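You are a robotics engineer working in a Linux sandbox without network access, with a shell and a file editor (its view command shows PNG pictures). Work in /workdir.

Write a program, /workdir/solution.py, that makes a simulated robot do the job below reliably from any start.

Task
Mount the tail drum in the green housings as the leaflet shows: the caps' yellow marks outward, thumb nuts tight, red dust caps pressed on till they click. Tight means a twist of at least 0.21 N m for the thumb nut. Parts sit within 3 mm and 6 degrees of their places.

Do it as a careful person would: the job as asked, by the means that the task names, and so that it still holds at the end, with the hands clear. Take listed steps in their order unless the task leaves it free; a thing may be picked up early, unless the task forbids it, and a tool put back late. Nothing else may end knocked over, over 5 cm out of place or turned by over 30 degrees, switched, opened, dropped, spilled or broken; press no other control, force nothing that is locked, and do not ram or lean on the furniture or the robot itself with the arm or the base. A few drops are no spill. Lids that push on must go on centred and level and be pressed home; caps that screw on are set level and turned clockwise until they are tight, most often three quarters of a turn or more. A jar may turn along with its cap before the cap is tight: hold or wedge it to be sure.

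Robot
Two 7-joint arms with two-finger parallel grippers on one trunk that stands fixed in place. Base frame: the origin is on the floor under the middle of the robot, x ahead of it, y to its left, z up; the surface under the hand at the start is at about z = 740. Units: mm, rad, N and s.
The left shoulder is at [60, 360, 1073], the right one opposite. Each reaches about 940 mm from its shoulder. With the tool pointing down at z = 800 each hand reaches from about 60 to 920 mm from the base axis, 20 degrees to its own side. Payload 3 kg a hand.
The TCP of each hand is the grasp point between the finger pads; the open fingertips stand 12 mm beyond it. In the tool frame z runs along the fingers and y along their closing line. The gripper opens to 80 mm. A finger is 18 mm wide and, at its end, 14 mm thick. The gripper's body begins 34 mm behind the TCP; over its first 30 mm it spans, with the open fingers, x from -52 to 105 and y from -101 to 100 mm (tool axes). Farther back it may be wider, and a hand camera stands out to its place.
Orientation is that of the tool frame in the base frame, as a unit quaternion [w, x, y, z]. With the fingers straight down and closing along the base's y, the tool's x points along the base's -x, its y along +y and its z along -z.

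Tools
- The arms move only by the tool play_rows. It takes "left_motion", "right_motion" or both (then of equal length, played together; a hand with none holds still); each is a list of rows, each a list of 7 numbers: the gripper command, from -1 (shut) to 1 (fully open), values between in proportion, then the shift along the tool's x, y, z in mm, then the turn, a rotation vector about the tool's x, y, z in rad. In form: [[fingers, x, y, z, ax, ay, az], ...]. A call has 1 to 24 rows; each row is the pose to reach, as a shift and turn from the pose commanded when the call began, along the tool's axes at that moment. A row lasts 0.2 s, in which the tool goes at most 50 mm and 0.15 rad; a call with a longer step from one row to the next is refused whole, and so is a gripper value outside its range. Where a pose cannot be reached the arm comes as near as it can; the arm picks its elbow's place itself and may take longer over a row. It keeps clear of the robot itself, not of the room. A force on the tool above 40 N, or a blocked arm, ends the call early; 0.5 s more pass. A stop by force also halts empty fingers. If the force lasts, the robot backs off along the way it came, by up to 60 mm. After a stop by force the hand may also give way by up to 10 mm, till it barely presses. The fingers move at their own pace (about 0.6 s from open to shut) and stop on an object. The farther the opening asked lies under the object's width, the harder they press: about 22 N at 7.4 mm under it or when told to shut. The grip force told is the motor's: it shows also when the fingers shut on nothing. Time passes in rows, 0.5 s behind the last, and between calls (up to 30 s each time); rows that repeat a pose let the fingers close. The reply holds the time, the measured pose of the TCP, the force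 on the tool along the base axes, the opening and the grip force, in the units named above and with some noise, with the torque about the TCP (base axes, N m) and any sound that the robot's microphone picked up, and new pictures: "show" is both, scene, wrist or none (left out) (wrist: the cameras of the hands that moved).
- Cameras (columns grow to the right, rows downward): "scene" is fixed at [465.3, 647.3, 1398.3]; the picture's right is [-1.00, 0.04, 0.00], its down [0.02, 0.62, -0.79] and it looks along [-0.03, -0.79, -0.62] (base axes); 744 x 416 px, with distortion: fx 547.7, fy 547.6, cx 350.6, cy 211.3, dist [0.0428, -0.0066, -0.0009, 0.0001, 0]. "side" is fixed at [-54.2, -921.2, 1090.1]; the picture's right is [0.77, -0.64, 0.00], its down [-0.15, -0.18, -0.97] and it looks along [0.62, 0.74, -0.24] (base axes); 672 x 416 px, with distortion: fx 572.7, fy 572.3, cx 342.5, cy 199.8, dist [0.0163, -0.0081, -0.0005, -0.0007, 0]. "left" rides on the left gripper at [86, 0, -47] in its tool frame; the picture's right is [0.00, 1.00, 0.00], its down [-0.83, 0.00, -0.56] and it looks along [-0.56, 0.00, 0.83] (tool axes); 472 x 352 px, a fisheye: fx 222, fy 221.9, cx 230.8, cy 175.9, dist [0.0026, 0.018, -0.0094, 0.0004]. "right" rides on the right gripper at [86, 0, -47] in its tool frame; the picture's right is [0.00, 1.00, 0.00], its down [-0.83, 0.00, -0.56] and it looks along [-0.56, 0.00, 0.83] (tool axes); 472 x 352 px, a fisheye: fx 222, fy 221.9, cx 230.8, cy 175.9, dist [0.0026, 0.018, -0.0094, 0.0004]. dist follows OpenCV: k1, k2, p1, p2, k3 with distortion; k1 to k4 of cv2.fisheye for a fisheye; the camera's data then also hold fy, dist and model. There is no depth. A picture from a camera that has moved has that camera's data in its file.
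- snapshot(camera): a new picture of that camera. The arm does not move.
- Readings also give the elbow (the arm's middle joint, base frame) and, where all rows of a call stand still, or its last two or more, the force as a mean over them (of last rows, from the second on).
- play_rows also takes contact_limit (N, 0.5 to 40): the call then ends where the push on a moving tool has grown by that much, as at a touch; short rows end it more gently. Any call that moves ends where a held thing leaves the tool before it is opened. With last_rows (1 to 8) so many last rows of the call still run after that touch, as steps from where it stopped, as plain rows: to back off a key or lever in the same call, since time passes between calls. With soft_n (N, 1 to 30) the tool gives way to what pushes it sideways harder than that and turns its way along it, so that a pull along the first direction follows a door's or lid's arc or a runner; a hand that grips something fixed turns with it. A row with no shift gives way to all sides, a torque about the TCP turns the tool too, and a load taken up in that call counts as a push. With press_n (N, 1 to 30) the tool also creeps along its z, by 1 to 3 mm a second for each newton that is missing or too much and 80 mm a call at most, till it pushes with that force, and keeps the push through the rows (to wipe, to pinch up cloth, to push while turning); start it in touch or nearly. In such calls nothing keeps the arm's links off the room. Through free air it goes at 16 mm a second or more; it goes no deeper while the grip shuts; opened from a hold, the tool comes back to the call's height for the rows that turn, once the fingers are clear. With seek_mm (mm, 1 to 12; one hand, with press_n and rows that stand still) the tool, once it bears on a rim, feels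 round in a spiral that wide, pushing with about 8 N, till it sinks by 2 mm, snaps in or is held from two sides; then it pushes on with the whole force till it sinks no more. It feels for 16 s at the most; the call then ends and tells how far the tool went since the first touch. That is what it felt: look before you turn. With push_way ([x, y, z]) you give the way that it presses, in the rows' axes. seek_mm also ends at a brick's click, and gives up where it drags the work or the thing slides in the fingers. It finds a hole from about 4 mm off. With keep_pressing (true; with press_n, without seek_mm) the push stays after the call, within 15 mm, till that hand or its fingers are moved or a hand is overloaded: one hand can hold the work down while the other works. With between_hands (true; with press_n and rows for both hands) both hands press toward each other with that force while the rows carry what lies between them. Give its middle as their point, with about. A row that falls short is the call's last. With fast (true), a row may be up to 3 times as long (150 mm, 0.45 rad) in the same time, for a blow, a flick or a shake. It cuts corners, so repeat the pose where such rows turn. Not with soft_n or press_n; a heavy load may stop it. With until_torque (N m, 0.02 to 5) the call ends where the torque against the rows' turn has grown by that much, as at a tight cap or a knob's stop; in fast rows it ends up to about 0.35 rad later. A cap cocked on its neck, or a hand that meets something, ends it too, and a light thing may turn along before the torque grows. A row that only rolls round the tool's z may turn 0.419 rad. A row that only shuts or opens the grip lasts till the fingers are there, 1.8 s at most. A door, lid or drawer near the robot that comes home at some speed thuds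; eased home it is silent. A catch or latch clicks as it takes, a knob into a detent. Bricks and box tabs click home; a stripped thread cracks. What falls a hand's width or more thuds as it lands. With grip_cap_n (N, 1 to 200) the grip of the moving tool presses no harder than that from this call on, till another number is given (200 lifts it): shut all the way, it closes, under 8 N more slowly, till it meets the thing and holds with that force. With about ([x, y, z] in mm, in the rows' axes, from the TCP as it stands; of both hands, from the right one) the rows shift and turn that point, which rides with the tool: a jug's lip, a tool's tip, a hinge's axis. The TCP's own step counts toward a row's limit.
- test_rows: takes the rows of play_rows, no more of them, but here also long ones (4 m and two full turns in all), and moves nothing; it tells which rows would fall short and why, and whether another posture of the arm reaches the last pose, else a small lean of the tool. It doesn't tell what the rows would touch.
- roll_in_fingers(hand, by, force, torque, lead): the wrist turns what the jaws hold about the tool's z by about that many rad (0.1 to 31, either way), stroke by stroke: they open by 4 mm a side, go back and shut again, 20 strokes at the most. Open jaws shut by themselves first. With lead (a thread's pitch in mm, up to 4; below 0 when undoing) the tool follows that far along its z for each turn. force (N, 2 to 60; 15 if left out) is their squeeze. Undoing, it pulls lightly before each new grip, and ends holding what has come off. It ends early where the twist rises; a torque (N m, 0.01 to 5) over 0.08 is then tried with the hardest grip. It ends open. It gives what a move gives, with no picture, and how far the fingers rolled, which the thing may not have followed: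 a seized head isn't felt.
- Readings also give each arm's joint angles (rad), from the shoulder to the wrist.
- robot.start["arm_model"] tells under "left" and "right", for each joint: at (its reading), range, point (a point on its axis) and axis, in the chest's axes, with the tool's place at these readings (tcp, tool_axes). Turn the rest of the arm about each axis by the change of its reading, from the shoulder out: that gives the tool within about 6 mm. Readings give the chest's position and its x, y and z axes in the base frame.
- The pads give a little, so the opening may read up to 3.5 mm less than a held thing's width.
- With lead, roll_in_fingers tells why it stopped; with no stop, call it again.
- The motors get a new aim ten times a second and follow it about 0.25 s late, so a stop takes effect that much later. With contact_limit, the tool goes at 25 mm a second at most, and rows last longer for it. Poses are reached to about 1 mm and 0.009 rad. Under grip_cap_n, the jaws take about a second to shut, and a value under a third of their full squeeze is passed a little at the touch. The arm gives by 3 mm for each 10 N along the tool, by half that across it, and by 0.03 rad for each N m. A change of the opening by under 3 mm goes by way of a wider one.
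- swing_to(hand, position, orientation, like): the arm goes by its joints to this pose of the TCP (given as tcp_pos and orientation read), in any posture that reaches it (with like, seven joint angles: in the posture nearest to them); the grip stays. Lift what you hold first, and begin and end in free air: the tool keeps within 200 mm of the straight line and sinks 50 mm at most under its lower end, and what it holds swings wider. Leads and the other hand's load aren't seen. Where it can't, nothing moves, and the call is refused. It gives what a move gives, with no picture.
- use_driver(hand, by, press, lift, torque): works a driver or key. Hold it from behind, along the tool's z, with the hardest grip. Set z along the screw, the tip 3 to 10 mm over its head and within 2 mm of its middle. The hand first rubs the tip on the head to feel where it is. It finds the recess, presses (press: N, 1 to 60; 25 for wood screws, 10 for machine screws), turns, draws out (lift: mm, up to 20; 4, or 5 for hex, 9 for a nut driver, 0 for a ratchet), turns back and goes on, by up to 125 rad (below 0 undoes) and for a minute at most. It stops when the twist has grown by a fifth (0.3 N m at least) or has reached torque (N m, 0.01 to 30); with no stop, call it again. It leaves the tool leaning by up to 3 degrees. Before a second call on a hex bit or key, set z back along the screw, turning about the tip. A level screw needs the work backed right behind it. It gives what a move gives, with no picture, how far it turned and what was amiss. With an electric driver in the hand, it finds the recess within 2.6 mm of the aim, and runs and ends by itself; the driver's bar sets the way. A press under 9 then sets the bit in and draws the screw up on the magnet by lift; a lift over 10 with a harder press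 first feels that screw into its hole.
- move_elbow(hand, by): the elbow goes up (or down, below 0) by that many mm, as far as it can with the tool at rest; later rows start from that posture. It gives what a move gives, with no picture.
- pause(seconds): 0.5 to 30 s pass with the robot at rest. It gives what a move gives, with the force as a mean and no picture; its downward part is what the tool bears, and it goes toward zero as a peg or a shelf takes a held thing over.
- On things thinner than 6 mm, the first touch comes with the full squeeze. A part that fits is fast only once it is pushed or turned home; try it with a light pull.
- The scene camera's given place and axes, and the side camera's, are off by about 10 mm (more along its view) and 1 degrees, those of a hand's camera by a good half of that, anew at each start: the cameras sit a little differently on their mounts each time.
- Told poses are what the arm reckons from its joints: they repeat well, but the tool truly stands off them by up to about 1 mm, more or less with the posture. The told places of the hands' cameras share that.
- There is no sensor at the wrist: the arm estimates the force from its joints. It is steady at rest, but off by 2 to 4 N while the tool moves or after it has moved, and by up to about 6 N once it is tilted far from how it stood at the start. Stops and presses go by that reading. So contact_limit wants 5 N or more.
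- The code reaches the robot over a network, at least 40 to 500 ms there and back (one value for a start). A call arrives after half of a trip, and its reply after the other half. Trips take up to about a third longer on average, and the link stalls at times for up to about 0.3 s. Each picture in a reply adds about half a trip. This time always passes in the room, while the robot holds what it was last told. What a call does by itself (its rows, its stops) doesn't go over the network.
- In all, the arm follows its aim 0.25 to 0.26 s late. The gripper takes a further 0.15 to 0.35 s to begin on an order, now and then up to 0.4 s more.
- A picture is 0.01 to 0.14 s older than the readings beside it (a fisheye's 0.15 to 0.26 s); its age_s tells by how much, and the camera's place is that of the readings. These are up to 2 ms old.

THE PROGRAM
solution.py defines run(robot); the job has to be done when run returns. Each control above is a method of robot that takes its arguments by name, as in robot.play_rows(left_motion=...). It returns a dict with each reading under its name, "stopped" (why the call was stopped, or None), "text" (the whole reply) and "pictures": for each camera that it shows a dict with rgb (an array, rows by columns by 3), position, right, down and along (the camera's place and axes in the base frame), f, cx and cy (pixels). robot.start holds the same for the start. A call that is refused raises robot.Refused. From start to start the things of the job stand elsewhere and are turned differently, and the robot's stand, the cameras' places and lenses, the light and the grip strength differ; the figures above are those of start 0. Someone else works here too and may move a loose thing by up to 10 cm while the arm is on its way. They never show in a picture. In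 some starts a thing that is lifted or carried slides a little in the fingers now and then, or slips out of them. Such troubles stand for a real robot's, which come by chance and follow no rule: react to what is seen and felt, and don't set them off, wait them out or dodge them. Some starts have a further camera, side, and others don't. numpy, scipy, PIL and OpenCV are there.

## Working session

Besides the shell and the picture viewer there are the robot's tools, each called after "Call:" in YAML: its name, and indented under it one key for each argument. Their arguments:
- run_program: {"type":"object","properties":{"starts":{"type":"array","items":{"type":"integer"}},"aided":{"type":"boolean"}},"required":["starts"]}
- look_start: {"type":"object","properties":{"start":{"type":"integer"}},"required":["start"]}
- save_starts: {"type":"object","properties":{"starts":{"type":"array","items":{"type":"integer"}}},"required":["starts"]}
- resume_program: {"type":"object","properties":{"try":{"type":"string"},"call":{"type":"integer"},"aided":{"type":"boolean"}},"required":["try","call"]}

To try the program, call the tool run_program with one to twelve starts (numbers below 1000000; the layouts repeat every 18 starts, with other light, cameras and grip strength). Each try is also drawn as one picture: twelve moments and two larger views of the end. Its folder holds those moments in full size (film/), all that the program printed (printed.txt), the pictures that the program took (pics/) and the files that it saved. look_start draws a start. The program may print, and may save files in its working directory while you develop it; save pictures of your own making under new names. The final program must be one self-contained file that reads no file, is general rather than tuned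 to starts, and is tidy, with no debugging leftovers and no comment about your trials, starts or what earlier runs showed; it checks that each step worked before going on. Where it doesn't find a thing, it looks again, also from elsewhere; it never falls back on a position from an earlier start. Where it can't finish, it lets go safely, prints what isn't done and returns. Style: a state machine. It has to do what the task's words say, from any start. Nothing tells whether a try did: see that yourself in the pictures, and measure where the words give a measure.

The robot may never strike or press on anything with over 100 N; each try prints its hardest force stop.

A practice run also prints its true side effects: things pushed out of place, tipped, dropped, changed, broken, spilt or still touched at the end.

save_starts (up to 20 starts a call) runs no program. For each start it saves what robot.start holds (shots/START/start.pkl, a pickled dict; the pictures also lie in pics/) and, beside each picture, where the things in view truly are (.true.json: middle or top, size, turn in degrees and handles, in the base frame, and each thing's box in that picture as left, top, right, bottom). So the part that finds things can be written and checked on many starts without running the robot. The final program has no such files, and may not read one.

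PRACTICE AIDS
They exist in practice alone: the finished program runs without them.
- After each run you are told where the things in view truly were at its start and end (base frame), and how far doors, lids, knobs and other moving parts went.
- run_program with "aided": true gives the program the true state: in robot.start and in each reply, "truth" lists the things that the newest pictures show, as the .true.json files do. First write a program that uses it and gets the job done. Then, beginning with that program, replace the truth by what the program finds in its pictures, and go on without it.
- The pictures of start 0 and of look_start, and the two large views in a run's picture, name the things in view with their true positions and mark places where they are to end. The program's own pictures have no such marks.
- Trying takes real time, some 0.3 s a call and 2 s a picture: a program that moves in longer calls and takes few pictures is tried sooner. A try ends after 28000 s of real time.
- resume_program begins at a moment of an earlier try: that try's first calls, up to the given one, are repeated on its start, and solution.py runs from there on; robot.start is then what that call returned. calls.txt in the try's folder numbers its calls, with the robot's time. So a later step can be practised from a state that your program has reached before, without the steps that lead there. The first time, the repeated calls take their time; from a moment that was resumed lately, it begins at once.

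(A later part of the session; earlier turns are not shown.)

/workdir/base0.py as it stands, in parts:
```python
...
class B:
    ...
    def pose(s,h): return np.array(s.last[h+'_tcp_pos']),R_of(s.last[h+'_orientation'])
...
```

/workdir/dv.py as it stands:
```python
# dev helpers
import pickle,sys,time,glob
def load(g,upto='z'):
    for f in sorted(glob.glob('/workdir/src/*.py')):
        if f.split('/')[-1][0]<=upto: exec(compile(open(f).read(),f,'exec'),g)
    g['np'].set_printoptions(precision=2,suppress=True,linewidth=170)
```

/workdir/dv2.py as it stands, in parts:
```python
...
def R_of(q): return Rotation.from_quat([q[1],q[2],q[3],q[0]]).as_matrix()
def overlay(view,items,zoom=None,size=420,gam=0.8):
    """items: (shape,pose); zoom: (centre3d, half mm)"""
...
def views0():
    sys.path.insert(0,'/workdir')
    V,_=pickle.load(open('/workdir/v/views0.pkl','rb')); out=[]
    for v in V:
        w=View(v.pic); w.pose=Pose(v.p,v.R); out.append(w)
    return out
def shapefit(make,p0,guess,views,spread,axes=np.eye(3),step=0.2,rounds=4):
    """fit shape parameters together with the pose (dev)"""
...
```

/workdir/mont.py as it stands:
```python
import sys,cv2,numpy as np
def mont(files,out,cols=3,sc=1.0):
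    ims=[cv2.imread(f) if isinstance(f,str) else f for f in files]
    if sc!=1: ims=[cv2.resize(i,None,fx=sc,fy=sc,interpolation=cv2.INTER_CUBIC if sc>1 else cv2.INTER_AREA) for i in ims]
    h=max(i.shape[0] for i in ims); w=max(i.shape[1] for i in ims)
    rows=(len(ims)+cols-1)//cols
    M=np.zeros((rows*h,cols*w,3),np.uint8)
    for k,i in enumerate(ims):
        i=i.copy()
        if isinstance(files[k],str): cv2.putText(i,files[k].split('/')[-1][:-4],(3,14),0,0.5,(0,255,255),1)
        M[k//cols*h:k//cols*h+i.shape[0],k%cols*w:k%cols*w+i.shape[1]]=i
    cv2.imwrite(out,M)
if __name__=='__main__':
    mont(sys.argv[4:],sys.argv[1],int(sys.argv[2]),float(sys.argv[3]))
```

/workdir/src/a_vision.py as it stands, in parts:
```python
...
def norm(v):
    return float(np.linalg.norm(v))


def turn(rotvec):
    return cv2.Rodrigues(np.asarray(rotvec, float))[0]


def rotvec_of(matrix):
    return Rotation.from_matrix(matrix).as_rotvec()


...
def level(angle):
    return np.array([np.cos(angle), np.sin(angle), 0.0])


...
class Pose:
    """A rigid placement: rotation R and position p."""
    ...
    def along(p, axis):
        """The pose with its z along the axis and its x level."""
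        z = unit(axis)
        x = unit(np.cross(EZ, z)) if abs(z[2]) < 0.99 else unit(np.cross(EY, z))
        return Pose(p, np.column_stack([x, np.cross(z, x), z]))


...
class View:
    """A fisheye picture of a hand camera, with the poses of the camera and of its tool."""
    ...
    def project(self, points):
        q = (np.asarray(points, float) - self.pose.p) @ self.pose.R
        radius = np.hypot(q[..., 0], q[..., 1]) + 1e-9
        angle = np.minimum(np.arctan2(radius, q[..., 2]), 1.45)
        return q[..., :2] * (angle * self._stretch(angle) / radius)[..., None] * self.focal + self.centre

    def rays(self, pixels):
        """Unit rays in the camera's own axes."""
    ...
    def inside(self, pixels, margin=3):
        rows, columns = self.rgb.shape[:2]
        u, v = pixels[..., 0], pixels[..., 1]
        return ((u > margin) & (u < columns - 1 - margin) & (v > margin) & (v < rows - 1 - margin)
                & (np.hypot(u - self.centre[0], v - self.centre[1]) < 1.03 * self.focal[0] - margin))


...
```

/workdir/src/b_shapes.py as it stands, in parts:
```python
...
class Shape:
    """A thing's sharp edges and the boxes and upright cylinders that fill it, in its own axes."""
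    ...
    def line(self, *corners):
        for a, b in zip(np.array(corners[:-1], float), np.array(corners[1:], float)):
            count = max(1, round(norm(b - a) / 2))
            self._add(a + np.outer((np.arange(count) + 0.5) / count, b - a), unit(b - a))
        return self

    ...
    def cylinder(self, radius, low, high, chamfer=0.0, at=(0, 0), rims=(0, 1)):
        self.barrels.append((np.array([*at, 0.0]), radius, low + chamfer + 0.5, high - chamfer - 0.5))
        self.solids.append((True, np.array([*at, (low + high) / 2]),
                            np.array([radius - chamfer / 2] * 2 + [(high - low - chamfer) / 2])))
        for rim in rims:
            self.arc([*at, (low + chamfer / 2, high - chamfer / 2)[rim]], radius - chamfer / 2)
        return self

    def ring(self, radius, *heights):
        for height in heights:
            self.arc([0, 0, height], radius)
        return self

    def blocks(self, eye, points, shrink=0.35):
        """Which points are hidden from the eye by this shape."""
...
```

View /workdir/v/a.png

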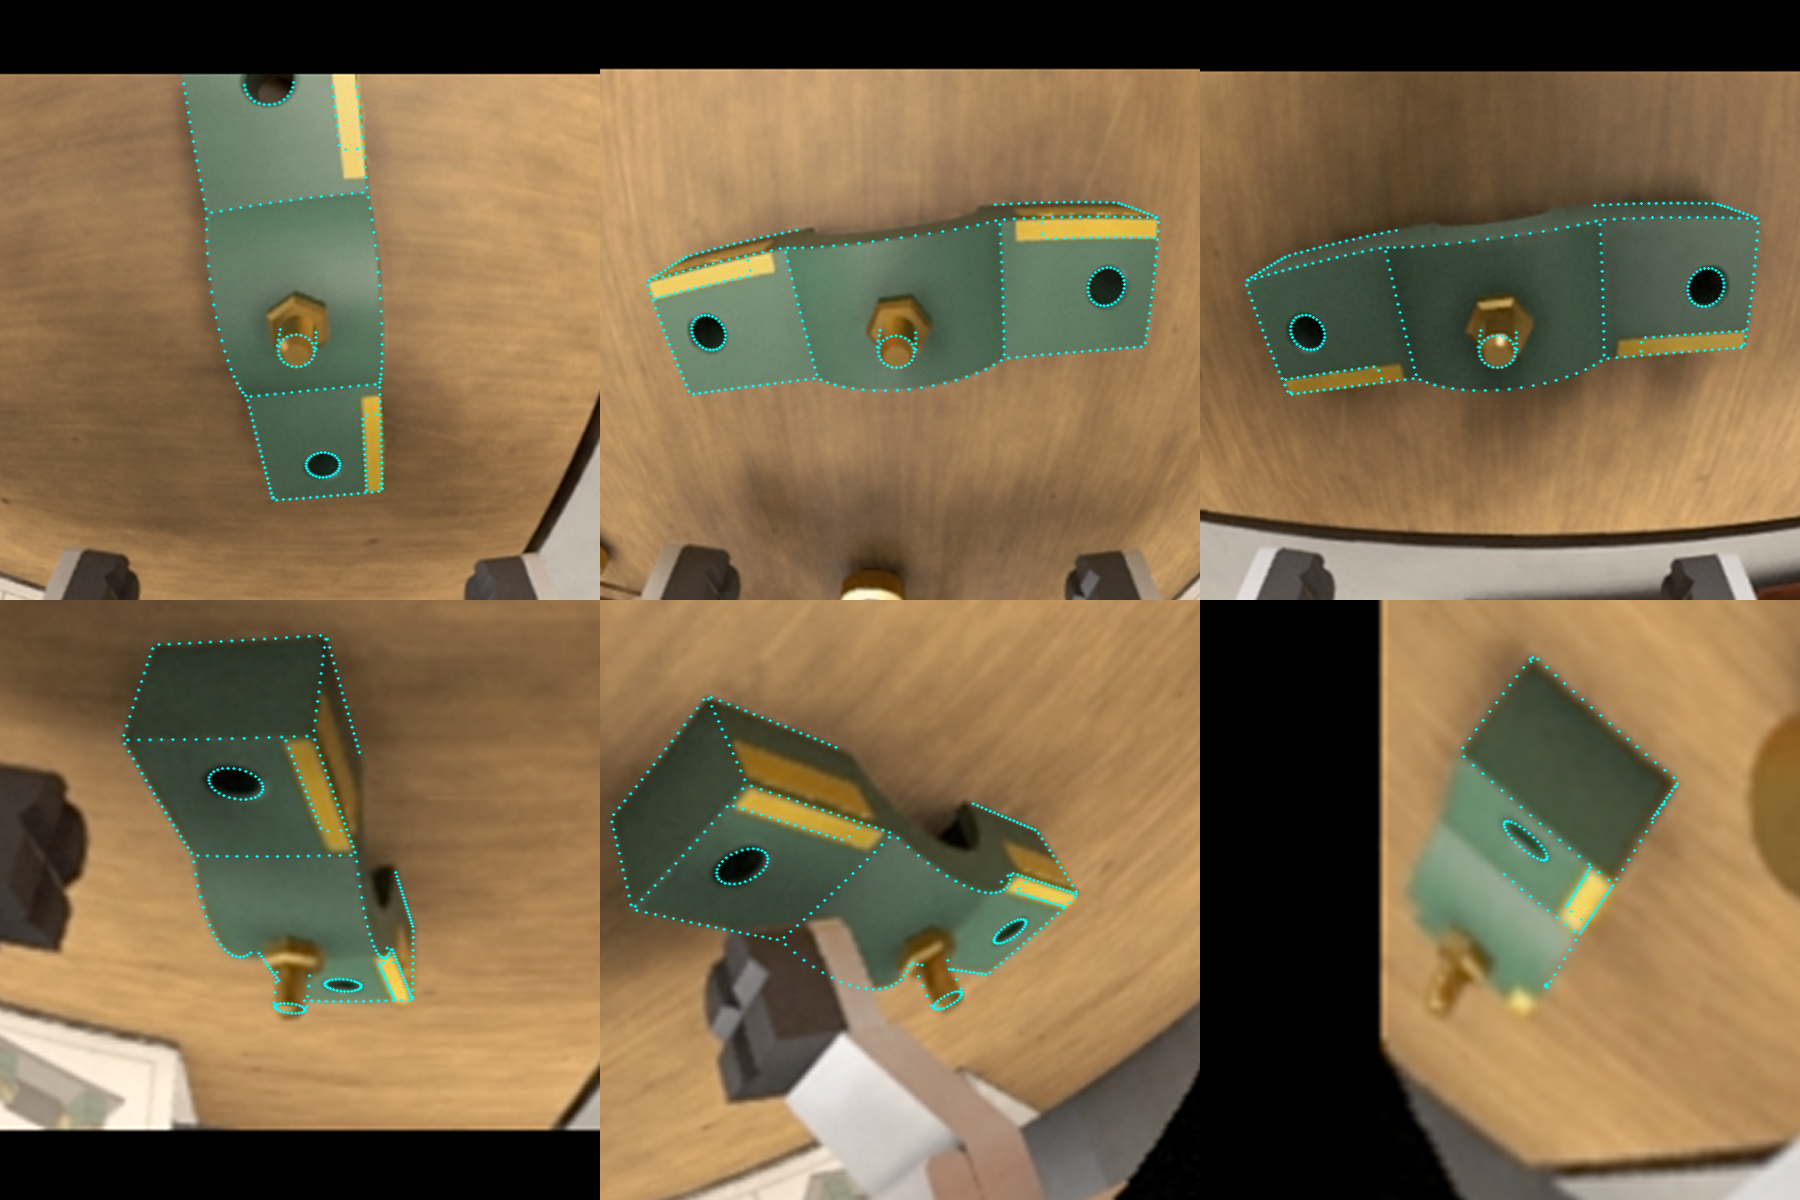

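```bash
cd /workdir && cat > m4.py <<'EOF'
from dv import *; load(globals(),'b'); exec(open('dv2.py').read())
V=views0(); ims=[]
def base(L,yi,y1,y2,y3,yo,r0,r1,r2,sx,sy,sr,sh,px,py,pz):
    s=Shape()
    for b in (-1,1):
        s.box([-L,b*yi,pz],[L,b*yo,-24])
        for r,y in ((r0,yi),(r0,y1),(r1,y1),(r1,y2),(r1,y3),(r1,yo)): s.arc([0,b*y,0],r,EX,-EZ,0,np.pi)
        s.line([-L,b*yi,pz],[L,b*yi,pz]).line([-L,b*yo,pz],[L,b*yo,pz])
        for a in (-1,1):
            s.box([a*23.3,b*yi,pz],[a*L,b*yo,0])
            s.line(*[[a*x,b*y,0] for x,y in ((L,yi),(r0,yi),(r0,y1),(r1,y1),(r1,y2),(r2,y2),(r2,y3),(r1,y3),(r1,yo),(L,yo),(L,yi))])
            s.line([a*L,b*yi,0],[a*L,b*yi,pz],[a*L,b*yo,pz],[a*L,b*yo,0])
            s.cylinder(sr,0,sh,0.6,(a*sx,b*sy),(1,))
    s.line([px,py,pz],[-px,py,pz],[-px,-py,pz],[px,-py,pz],[px,py,pz])
    return s
p,f=shapefit(base,[58,59.75,64.1,79.2,87.6,91.8,13.5,20.2,23.3,46,76,4,38,64,108,-36],Pose([559.8,-129.15,784],turn([0,0,-1*DEG])),V[:14],[2,2,.3,.1,.1,2],rounds=6)
print('base',p,f.pose.p,rotvec_of(f.pose.R)/DEG,f.support)
ims+=[overlay(V[i],[(base(*p),f.pose)],(f.pose([0,76*s,0]),75),450) for i,s in ((2,1),(5,1),(9,-1),(12,-1))]
def go(name,make,p0,c,yaw,idx,half):
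    g=Pose.along(c,EZ if yaw is None else level(yaw*DEG))
    vs=[v for v in V if norm(v.pose.p-c)<210 and v.inside(v.project(c),25) and v.project(c)[1]<235]
    p,f=shapefit(make,p0,g,vs,[2,2,.05,.1,.1,.1 if yaw is None else 3],rounds=5)
    print(name,len(vs),p,f.pose.p,f.pose.axis,f.support)
    v=min(vs,key=lambda v:norm(v.pose.p-c)) if idx is None else V[idx]
    ims.append(overlay(v,[(make(*p),f.pose)],(f.pose.p,half),450))
go('drum',lambda r,h,c,rf,rb:Shape().cylinder(r,-h,h,c).ring(rf,-h,h).ring(rb,-h,h),[28,38,1,22.4,8.8],[415,-58,786.5],-93,27,55)
go('bear',lambda r,h,c,ra,rb,rc:Shape().cylinder(r,-h,h,c).ring(ra,-h,h).ring(rb,-h,h).ring(rc,-h,h),[20,7,.8,17,11,8.6],[320,-119,760],147,23,28)
go('spac',lambda r,h,c,rb:Shape().cylinder(r,-h,h,c).ring(rb,-h,h),[13,12.5,.8,8.6],[476,193,753],-19,18,24)
go('disc',lambda r,h,c:Shape().cylinder(r,-h,h,c),[23,4,.8],[396,107,780],-85,None,32)
go('shaft',lambda r,h,c:Shape().cylinder(r,-h,h,c),[8,78,1.5],[408,-218,768],-93,28,90)
go('nut',lambda r,lo,h,rb,rh:Shape().cylinder(r,lo,h,.6).ring(rb,h).cylinder(rh,-7.5,lo,0,rims=(0,)),[14,-3,7.5,4.6,9],[588,34,747.5],None,None,20)
go('nut',lambda r,lo,h,rb,rh:Shape().cylinder(r,lo,h,.6).ring(rb,h).cylinder(rh,-7.5,lo,0,rims=(0,)),[14,-3,7.5,4.6,9],[426,36,747.5],None,None,20)
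go('dust',lambda r,h,c:Shape().cylinder(r,-8,h,c),[7,8,1],[326,173,748],None,21,15)
mont(ims,'v/a.png',4)
EOF
python m4.py
```

```text
base [ 57.868  59.772  63.948  78.87   87.713  91.831  13.827  20.106  23.159  45.808  75.793   4.027  36.906  62.471 107.193 -35.67 ] [ 559.771 -129.021  783.909] [0.03  0.004 0.013] 0.5702706361289296
drum 4 [28.053 38.325  2.099 22.264  7.782] [414.602 -57.49  786.531] [-0.055 -0.998 -0.   ] 0.5880373935984363
bear 6 [19.966  6.905  0.874 17.026 11.055 11.013] [ 319.915 -118.493  760.005] [-0.836  0.548  0.   ] 0.6512497826910371
spac 4 [12.946 12.654  0.845  9.534] [475.492 193.63  753.014] [ 0.948 -0.319  0.   ] 0.5728998179169972Traceback (most recent call last):
  File "/workdir/m4.py", line 29, in <module>
    go('disc',lambda r,h,c:Shape().cylinder(r,-h,h,c),[23,4,.8],[396,107,780],-85,None,32)
    ~~^^^^^^^^^^^^^^^^^^^^^^^^^^^^^^^^^^^^^^^^^^^^^^^^^^^^^^^^^^^^^^^^^^^^^^^^^^^^^^^^^^^^
  File "/workdir/m4.py", line 22, in go
    p,f=shapefit(make,p0,g,vs,[2,2,.05,.1,.1,.1 if yaw is None else 3],rounds=5)
        ~~~~~~~~^^^^^^^^^^^^^^^^^^^^^^^^^^^^^^^^^^^^^^^^^^^^^^^^^^^^^^^^^^^^^^^^
  File "<string>", line 36, in shapefit
    return _nx.concatenate(arrs, 0, dtype=dtype, casting=casting)
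           ~~~~~~~~~~~~~~~^^^^^^^^^^^^^^^^^^^^^^^^^^^^^^^^^^^^^^^
ValueError: need at least one array to concatenate
```

View /workdir/v/a.png

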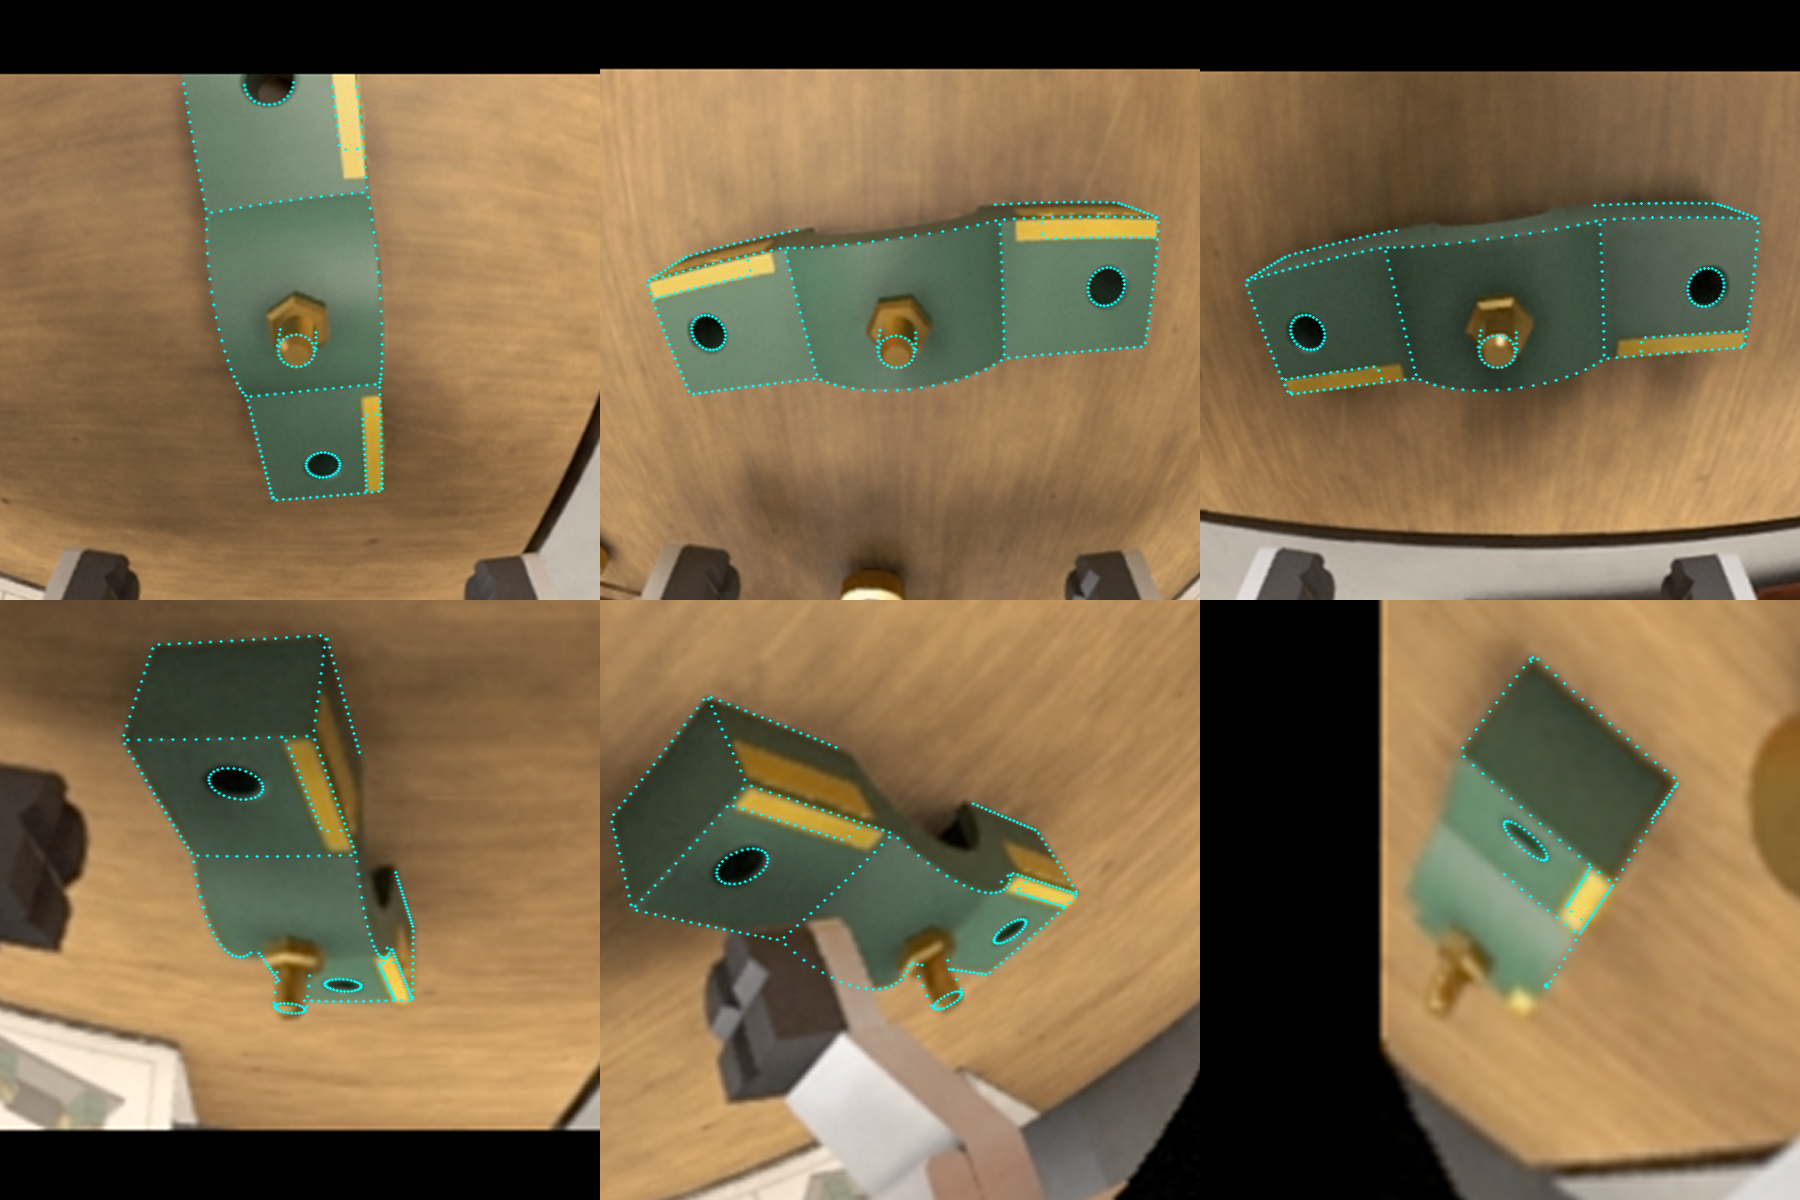

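```bash
cd /workdir && sed -i 's/norm(v.pose.p-c)<210/norm(v.pose.p-c)<(210 if name not in ("disc","dust") else 300)/' m4.py && rm v/a.png && python m4.py 2>&1 | tail -5
```

```text
  File "<string>", line 36, in shapefit
    return _nx.concatenate(arrs, 0, dtype=dtype, casting=casting)
           ~~~~~~~~~~~~~~~^^^^^^^^^^^^^^^^^^^^^^^^^^^^^^^^^^^^^^^
ValueError: need at least one array to concatenate
```

```bash
cd /workdir && sed -i "/^go('disc'/d" m4.py && python m4.py 2>&1 | tail -4
```

```text
    return _nx.concatenate(arrs, 0, dtype=dtype, casting=casting)
           ~~~~~~~~~~~~~~~^^^^^^^^^^^^^^^^^^^^^^^^^^^^^^^^^^^^^^^
ValueError: need at least one array to concatenate
```

```bash
cd /workdir && python - <<'EOF'
s=open('m4.py').read()
s=s.replace("    p,f=shapefit(make,p0,g,vs","    if idx is not None and V[idx] not in vs: vs.append(V[idx])\n    if not vs: print(name,'no view'); return\n    p,f=shapefit(make,p0,g,vs")
open('m4.py','w').write(s)
EOF
python m4.py 2>&1 | tail -n +5 | head -12
```

```text
shaft 2 [ 7.924 78.201  1.531] [ 407.404 -216.792  768.044] [-0.049 -0.999  0.001] 0.7200256460619504
nut 8 [13.783 -2.846  7.394  4.404  9.   ] [587.475  34.249 747.5  ] [ 0. -0.  1.] 0.7116587671865878
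nut no view
dust 1 [6.84  5.971 0.145] [325.826 173.147 748.   ] [-0.001  0.     1.   ] 0.8558063944489387
```

View /workdir/v/a.png

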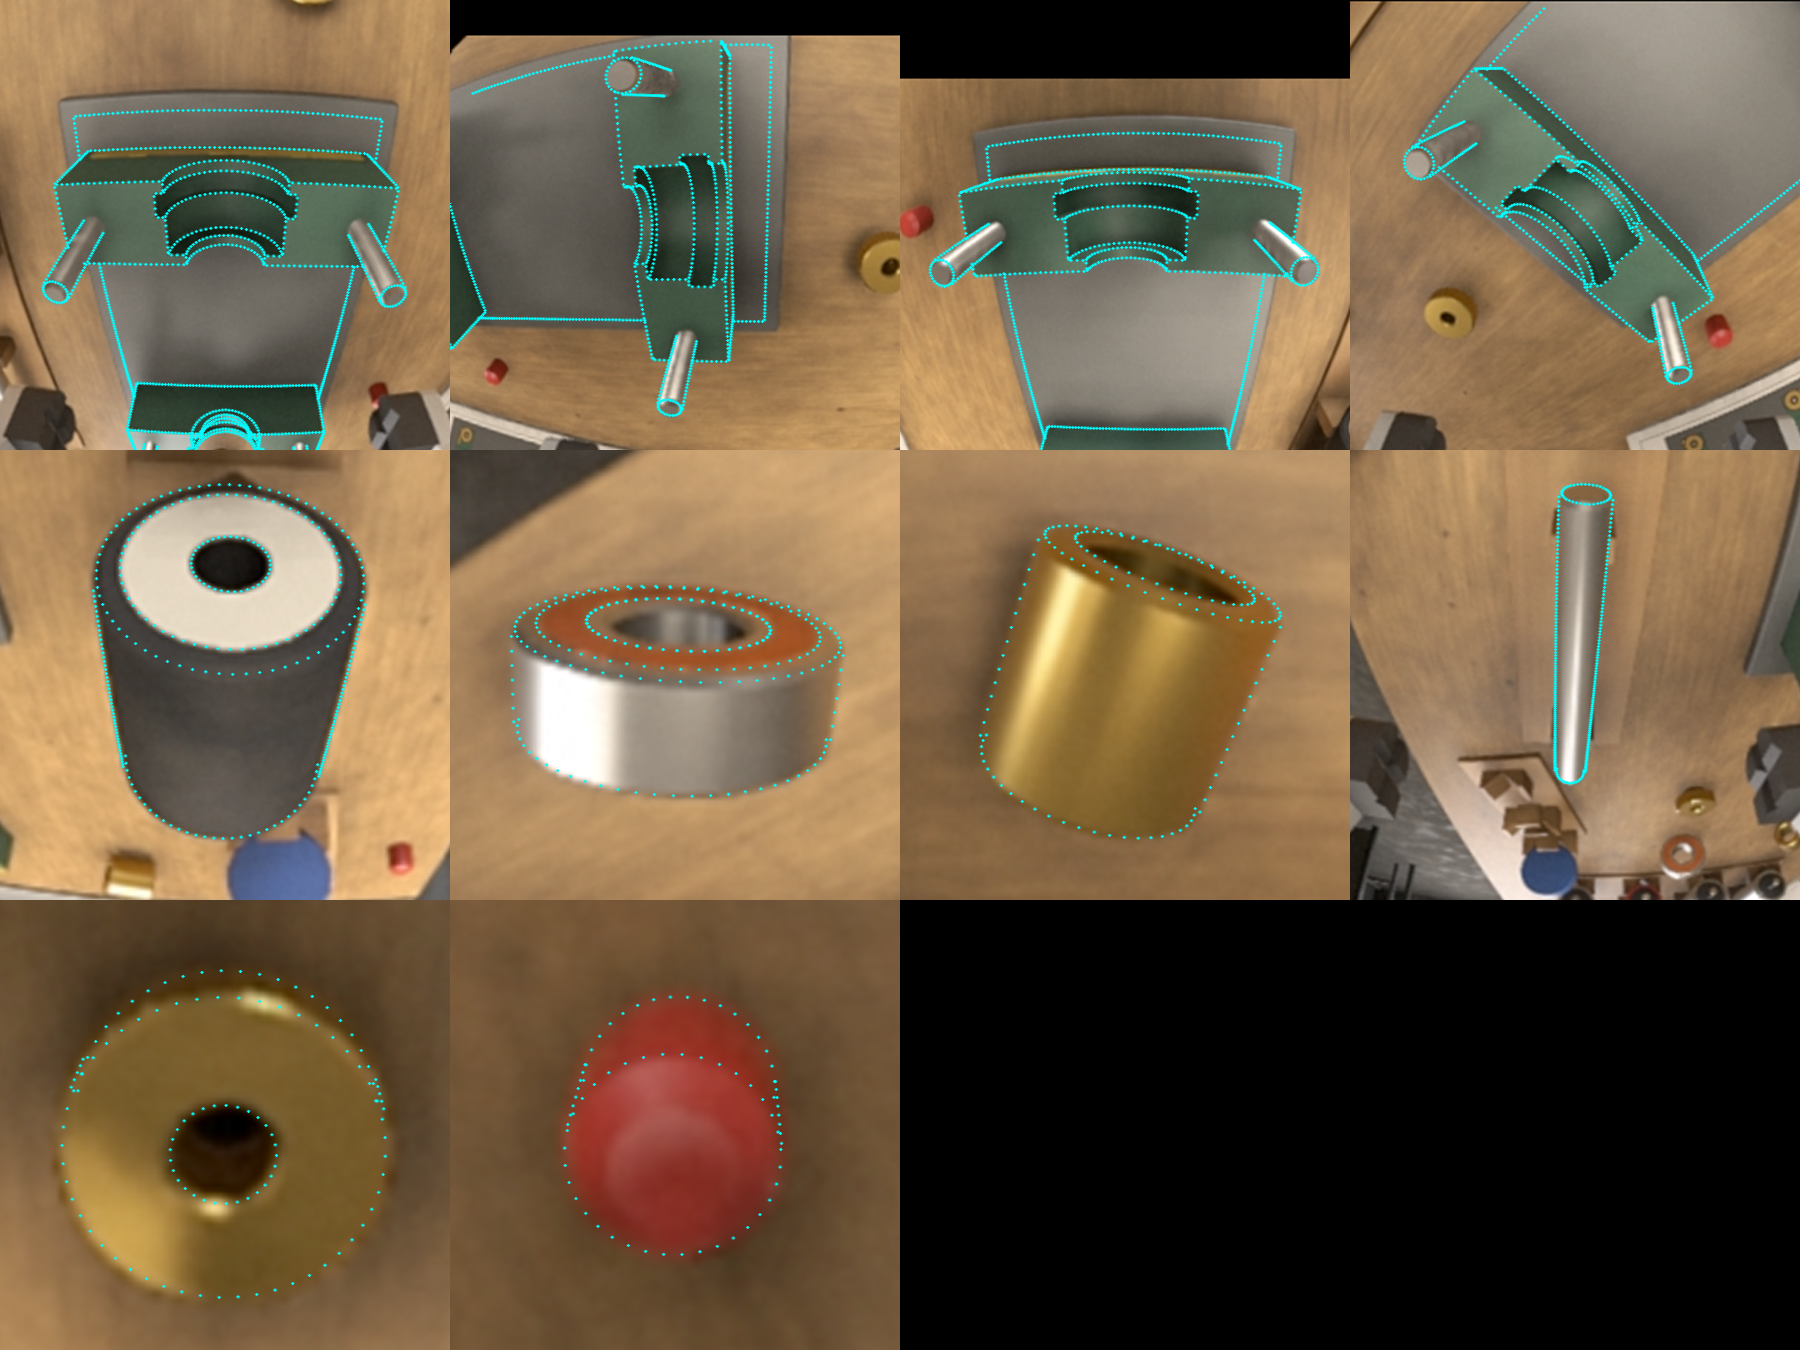

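```bash
cd /workdir && cat > src/c_parts.py <<'EOF'


# ---------------------------------------------------------------- the parts of the kit

AXIS_HEIGHT = 44.0                  # of the drum's axis and the housings' tops, over the bench
HOUSING_Y, STUD_X, STUD_TOP = 75.8, 46.0, 37.5
GROOVE_Y = 83.3
FLANGE, NIPPLE_TOP = 22.0, 45.5     # over the cap's foot


def base_shape():
    """The plate with both housings; the origin is the middle of the drum's axis, which is y."""
    shape, floor = Shape(), -36.0
    inner, outer = HOUSING_Y - 16, HOUSING_Y + 16
    shape.box([-68, -116, -AXIS_HEIGHT], [68, 116, floor])
    shape.line(*[[68 * a, 116 * b, floor] for a, b in ((1, 1), (1, -1), (-1, -1), (-1, 1), (1, 1))])
    outline = ((58, inner), (13.7, inner), (13.7, 64), (20.2, 64), (20.2, 79), (23.2, 79), (23.2, 87.6),
               (20.2, 87.6), (20.2, outer), (58, outer), (58, inner))
    for b in (-1, 1):
        shape.box([-58, b * inner, floor], [58, b * outer, -23.2])
        for radius, y in ((13.7, inner), (13.7, 64), (20.2, 79), (20.2, 87.6), (20.2, outer)):
            shape.arc([0, b * y, 0], radius, EX, -EZ, 0, np.pi)
        for y in (inner, outer):
            shape.line([-58, b * y, 0], [-58, b * y, floor], [58, b * y, floor], [58, b * y, 0])
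        for a in (-1, 1):
            shape.box([a * 20.2, b * inner, floor], [a * 58, b * outer, 0])
            shape.line(*[[a * x, b * y, 0] for x, y in outline])
            shape.line([a * 58, b * inner, floor], [a * 58, b * outer, floor])
            shape.cylinder(4, 0, STUD_TOP, 0.8, at=(a * STUD_X, b * HOUSING_Y), rims=(1,))
    return shape


def cap_shape():
    """A housing cap; the origin is the middle of its foot, the yellow marks are on its +y side."""
    shape, hump = Shape(), 31.0
    start = np.arcsin(FLANGE / hump)
    waist = hump * np.cos(start)
    for a in (-1, 1):
        shape.box([a * 20, -16, 0], [a * 58, 16, FLANGE]).arc([a * STUD_X, 0, FLANGE], 4.55)
        shape.line(*[[a * x, y, FLANGE] for x, y in ((waist, -16), (58, -16), (58, 16), (waist, 16), (waist, -16))])
        shape.line([a * 21, -16, 0], [a * 58, -16, 0], [a * 58, 16, 0], [a * 21, 16, 0])
        shape.line([a * 58, 11.5, FLANGE], [a * 25, 11.5, FLANGE], [a * 25, 16, FLANGE])
        shape.arc([0, a * 16, 0], hump, EX, EZ, start, np.pi - start)
        for y in (-16, 16):
            shape.line([a * 58, y, 0], [a * 58, y, FLANGE])
    shape.box([-21, -16, 14], [21, 16, 22.5]).box([-13, -16, 20], [13, 16, 28.5])
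    return shape.cylinder(3.1, 36, NIPPLE_TOP, 1, rims=(1,))


def hand_shape(opening):
    """The gripper in its tool's axes."""
    shape, gap = Shape(), opening / 2
    for side in (-1, 1):
        for thick, near, far, low, high in ((9, 0, 14, -11, 12), (9, 2, 20, -17, -9), (10, 7, 28, -24, -15),
                                            (12, 13, 34, -36, -22)):
            shape.box([-thick, side * (gap + near), low], [thick, side * (gap + far), high])
    return shape.box([-33, -101, -34], [33, 101, -110]).box([-52, -35, -34], [33, 35, -110])


CAMERA_BODY = Shape().box([30, -32, -34], [105, 32, -85])
BASE = base_shape()
SHAPES = {
    "drum": Shape().cylinder(28, -38.2, 38.2, 2).ring(22.3, -38.2, 38.2).ring(8, -38.2, 38.2),
    "shaft": Shape().cylinder(8, -78, 78, 1.4),
    "spacer": Shape().cylinder(13, -12.5, 12.5, 0.8).ring(8.4, -12.5, 12.5),
    "bearing": Shape().cylinder(20, -7, 7, 0.9).ring(17, -7, 7).ring(11, -7, 7),
    "disc": Shape().cylinder(23, -4, 4, 0.8),
    "cap": cap_shape(),
    "nut": Shape().cylinder(13.9, -2.8, 7.5, 0.6).ring(4.4, 7.5).cylinder(8, -7.5, -2.8, rims=(0,)),
    "dust cap": Shape().cylinder(6.9, -8, 6).cylinder(4.5, 6, 8, rims=(1,)),
}
EOF
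cat > m5.py <<'EOF'
from dv import *; load(globals(),'c'); exec(open('dv2.py').read())
V=views0()
def plate(px,py,pz): return Shape().line([px,py,pz],[-px,py,pz],[-px,-py,pz],[px,-py,pz],[px,py,pz])
def mk(px,py,pz):
    s=plate(px,py,pz); s.solids=BASE.solids[1:]; return s
print(shapefit(mk,[68,116,-36],Pose([559.77,-129.02,784]),V[:14],[.01]*6,rounds=5)[0])
cal=pickle.load(open('v/cal.pkl','rb')); ims=[]
def mask(v,tool,w):
    uv=np.stack(np.meshgrid(np.arange(472),np.arange(352)),-1).reshape(-1,2)
    P=v.pose(v.rays(uv)*300); m=hand_shape(w).blocks(tool.inv(v.pose.p),tool.inv(P),0).reshape(352,472)
    im=overlay(v,[],None,704); m=cv2.resize(m.astype(np.uint8),im.shape[1::-1]); im[cv2.morphologyEx(m,cv2.MORPH_GRADIENT,np.ones((2,2)))>0]=(0,255,0)
    return im[420:]
for d,h in (('005_start0','left'),('005_start1','left'),('005_start3','left'),('006_start16','right'),('006_start17','right'),('006_start10','left')):
    l=[l for l in pickle.load(open(f'runs/{d}/log.pkl','rb')) if l['cam']==h and l['tag']=='low'][2]
    v=View(l['pic']); x=cal['runs/'+d,h]; v.pose=v.told@Pose(x[:3],turn(x[3:]/100))
    ims.append(mask(v,Pose(l['last'][h+'_tcp_pos'],R_of(l['last'][h+'_orientation'])),l['last'][h+'_gripper_width']))
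mont(ims,'v/a.png',2)
EOF
python m5.py
```

```text
[ 70.11  114.953 -37.879]
```

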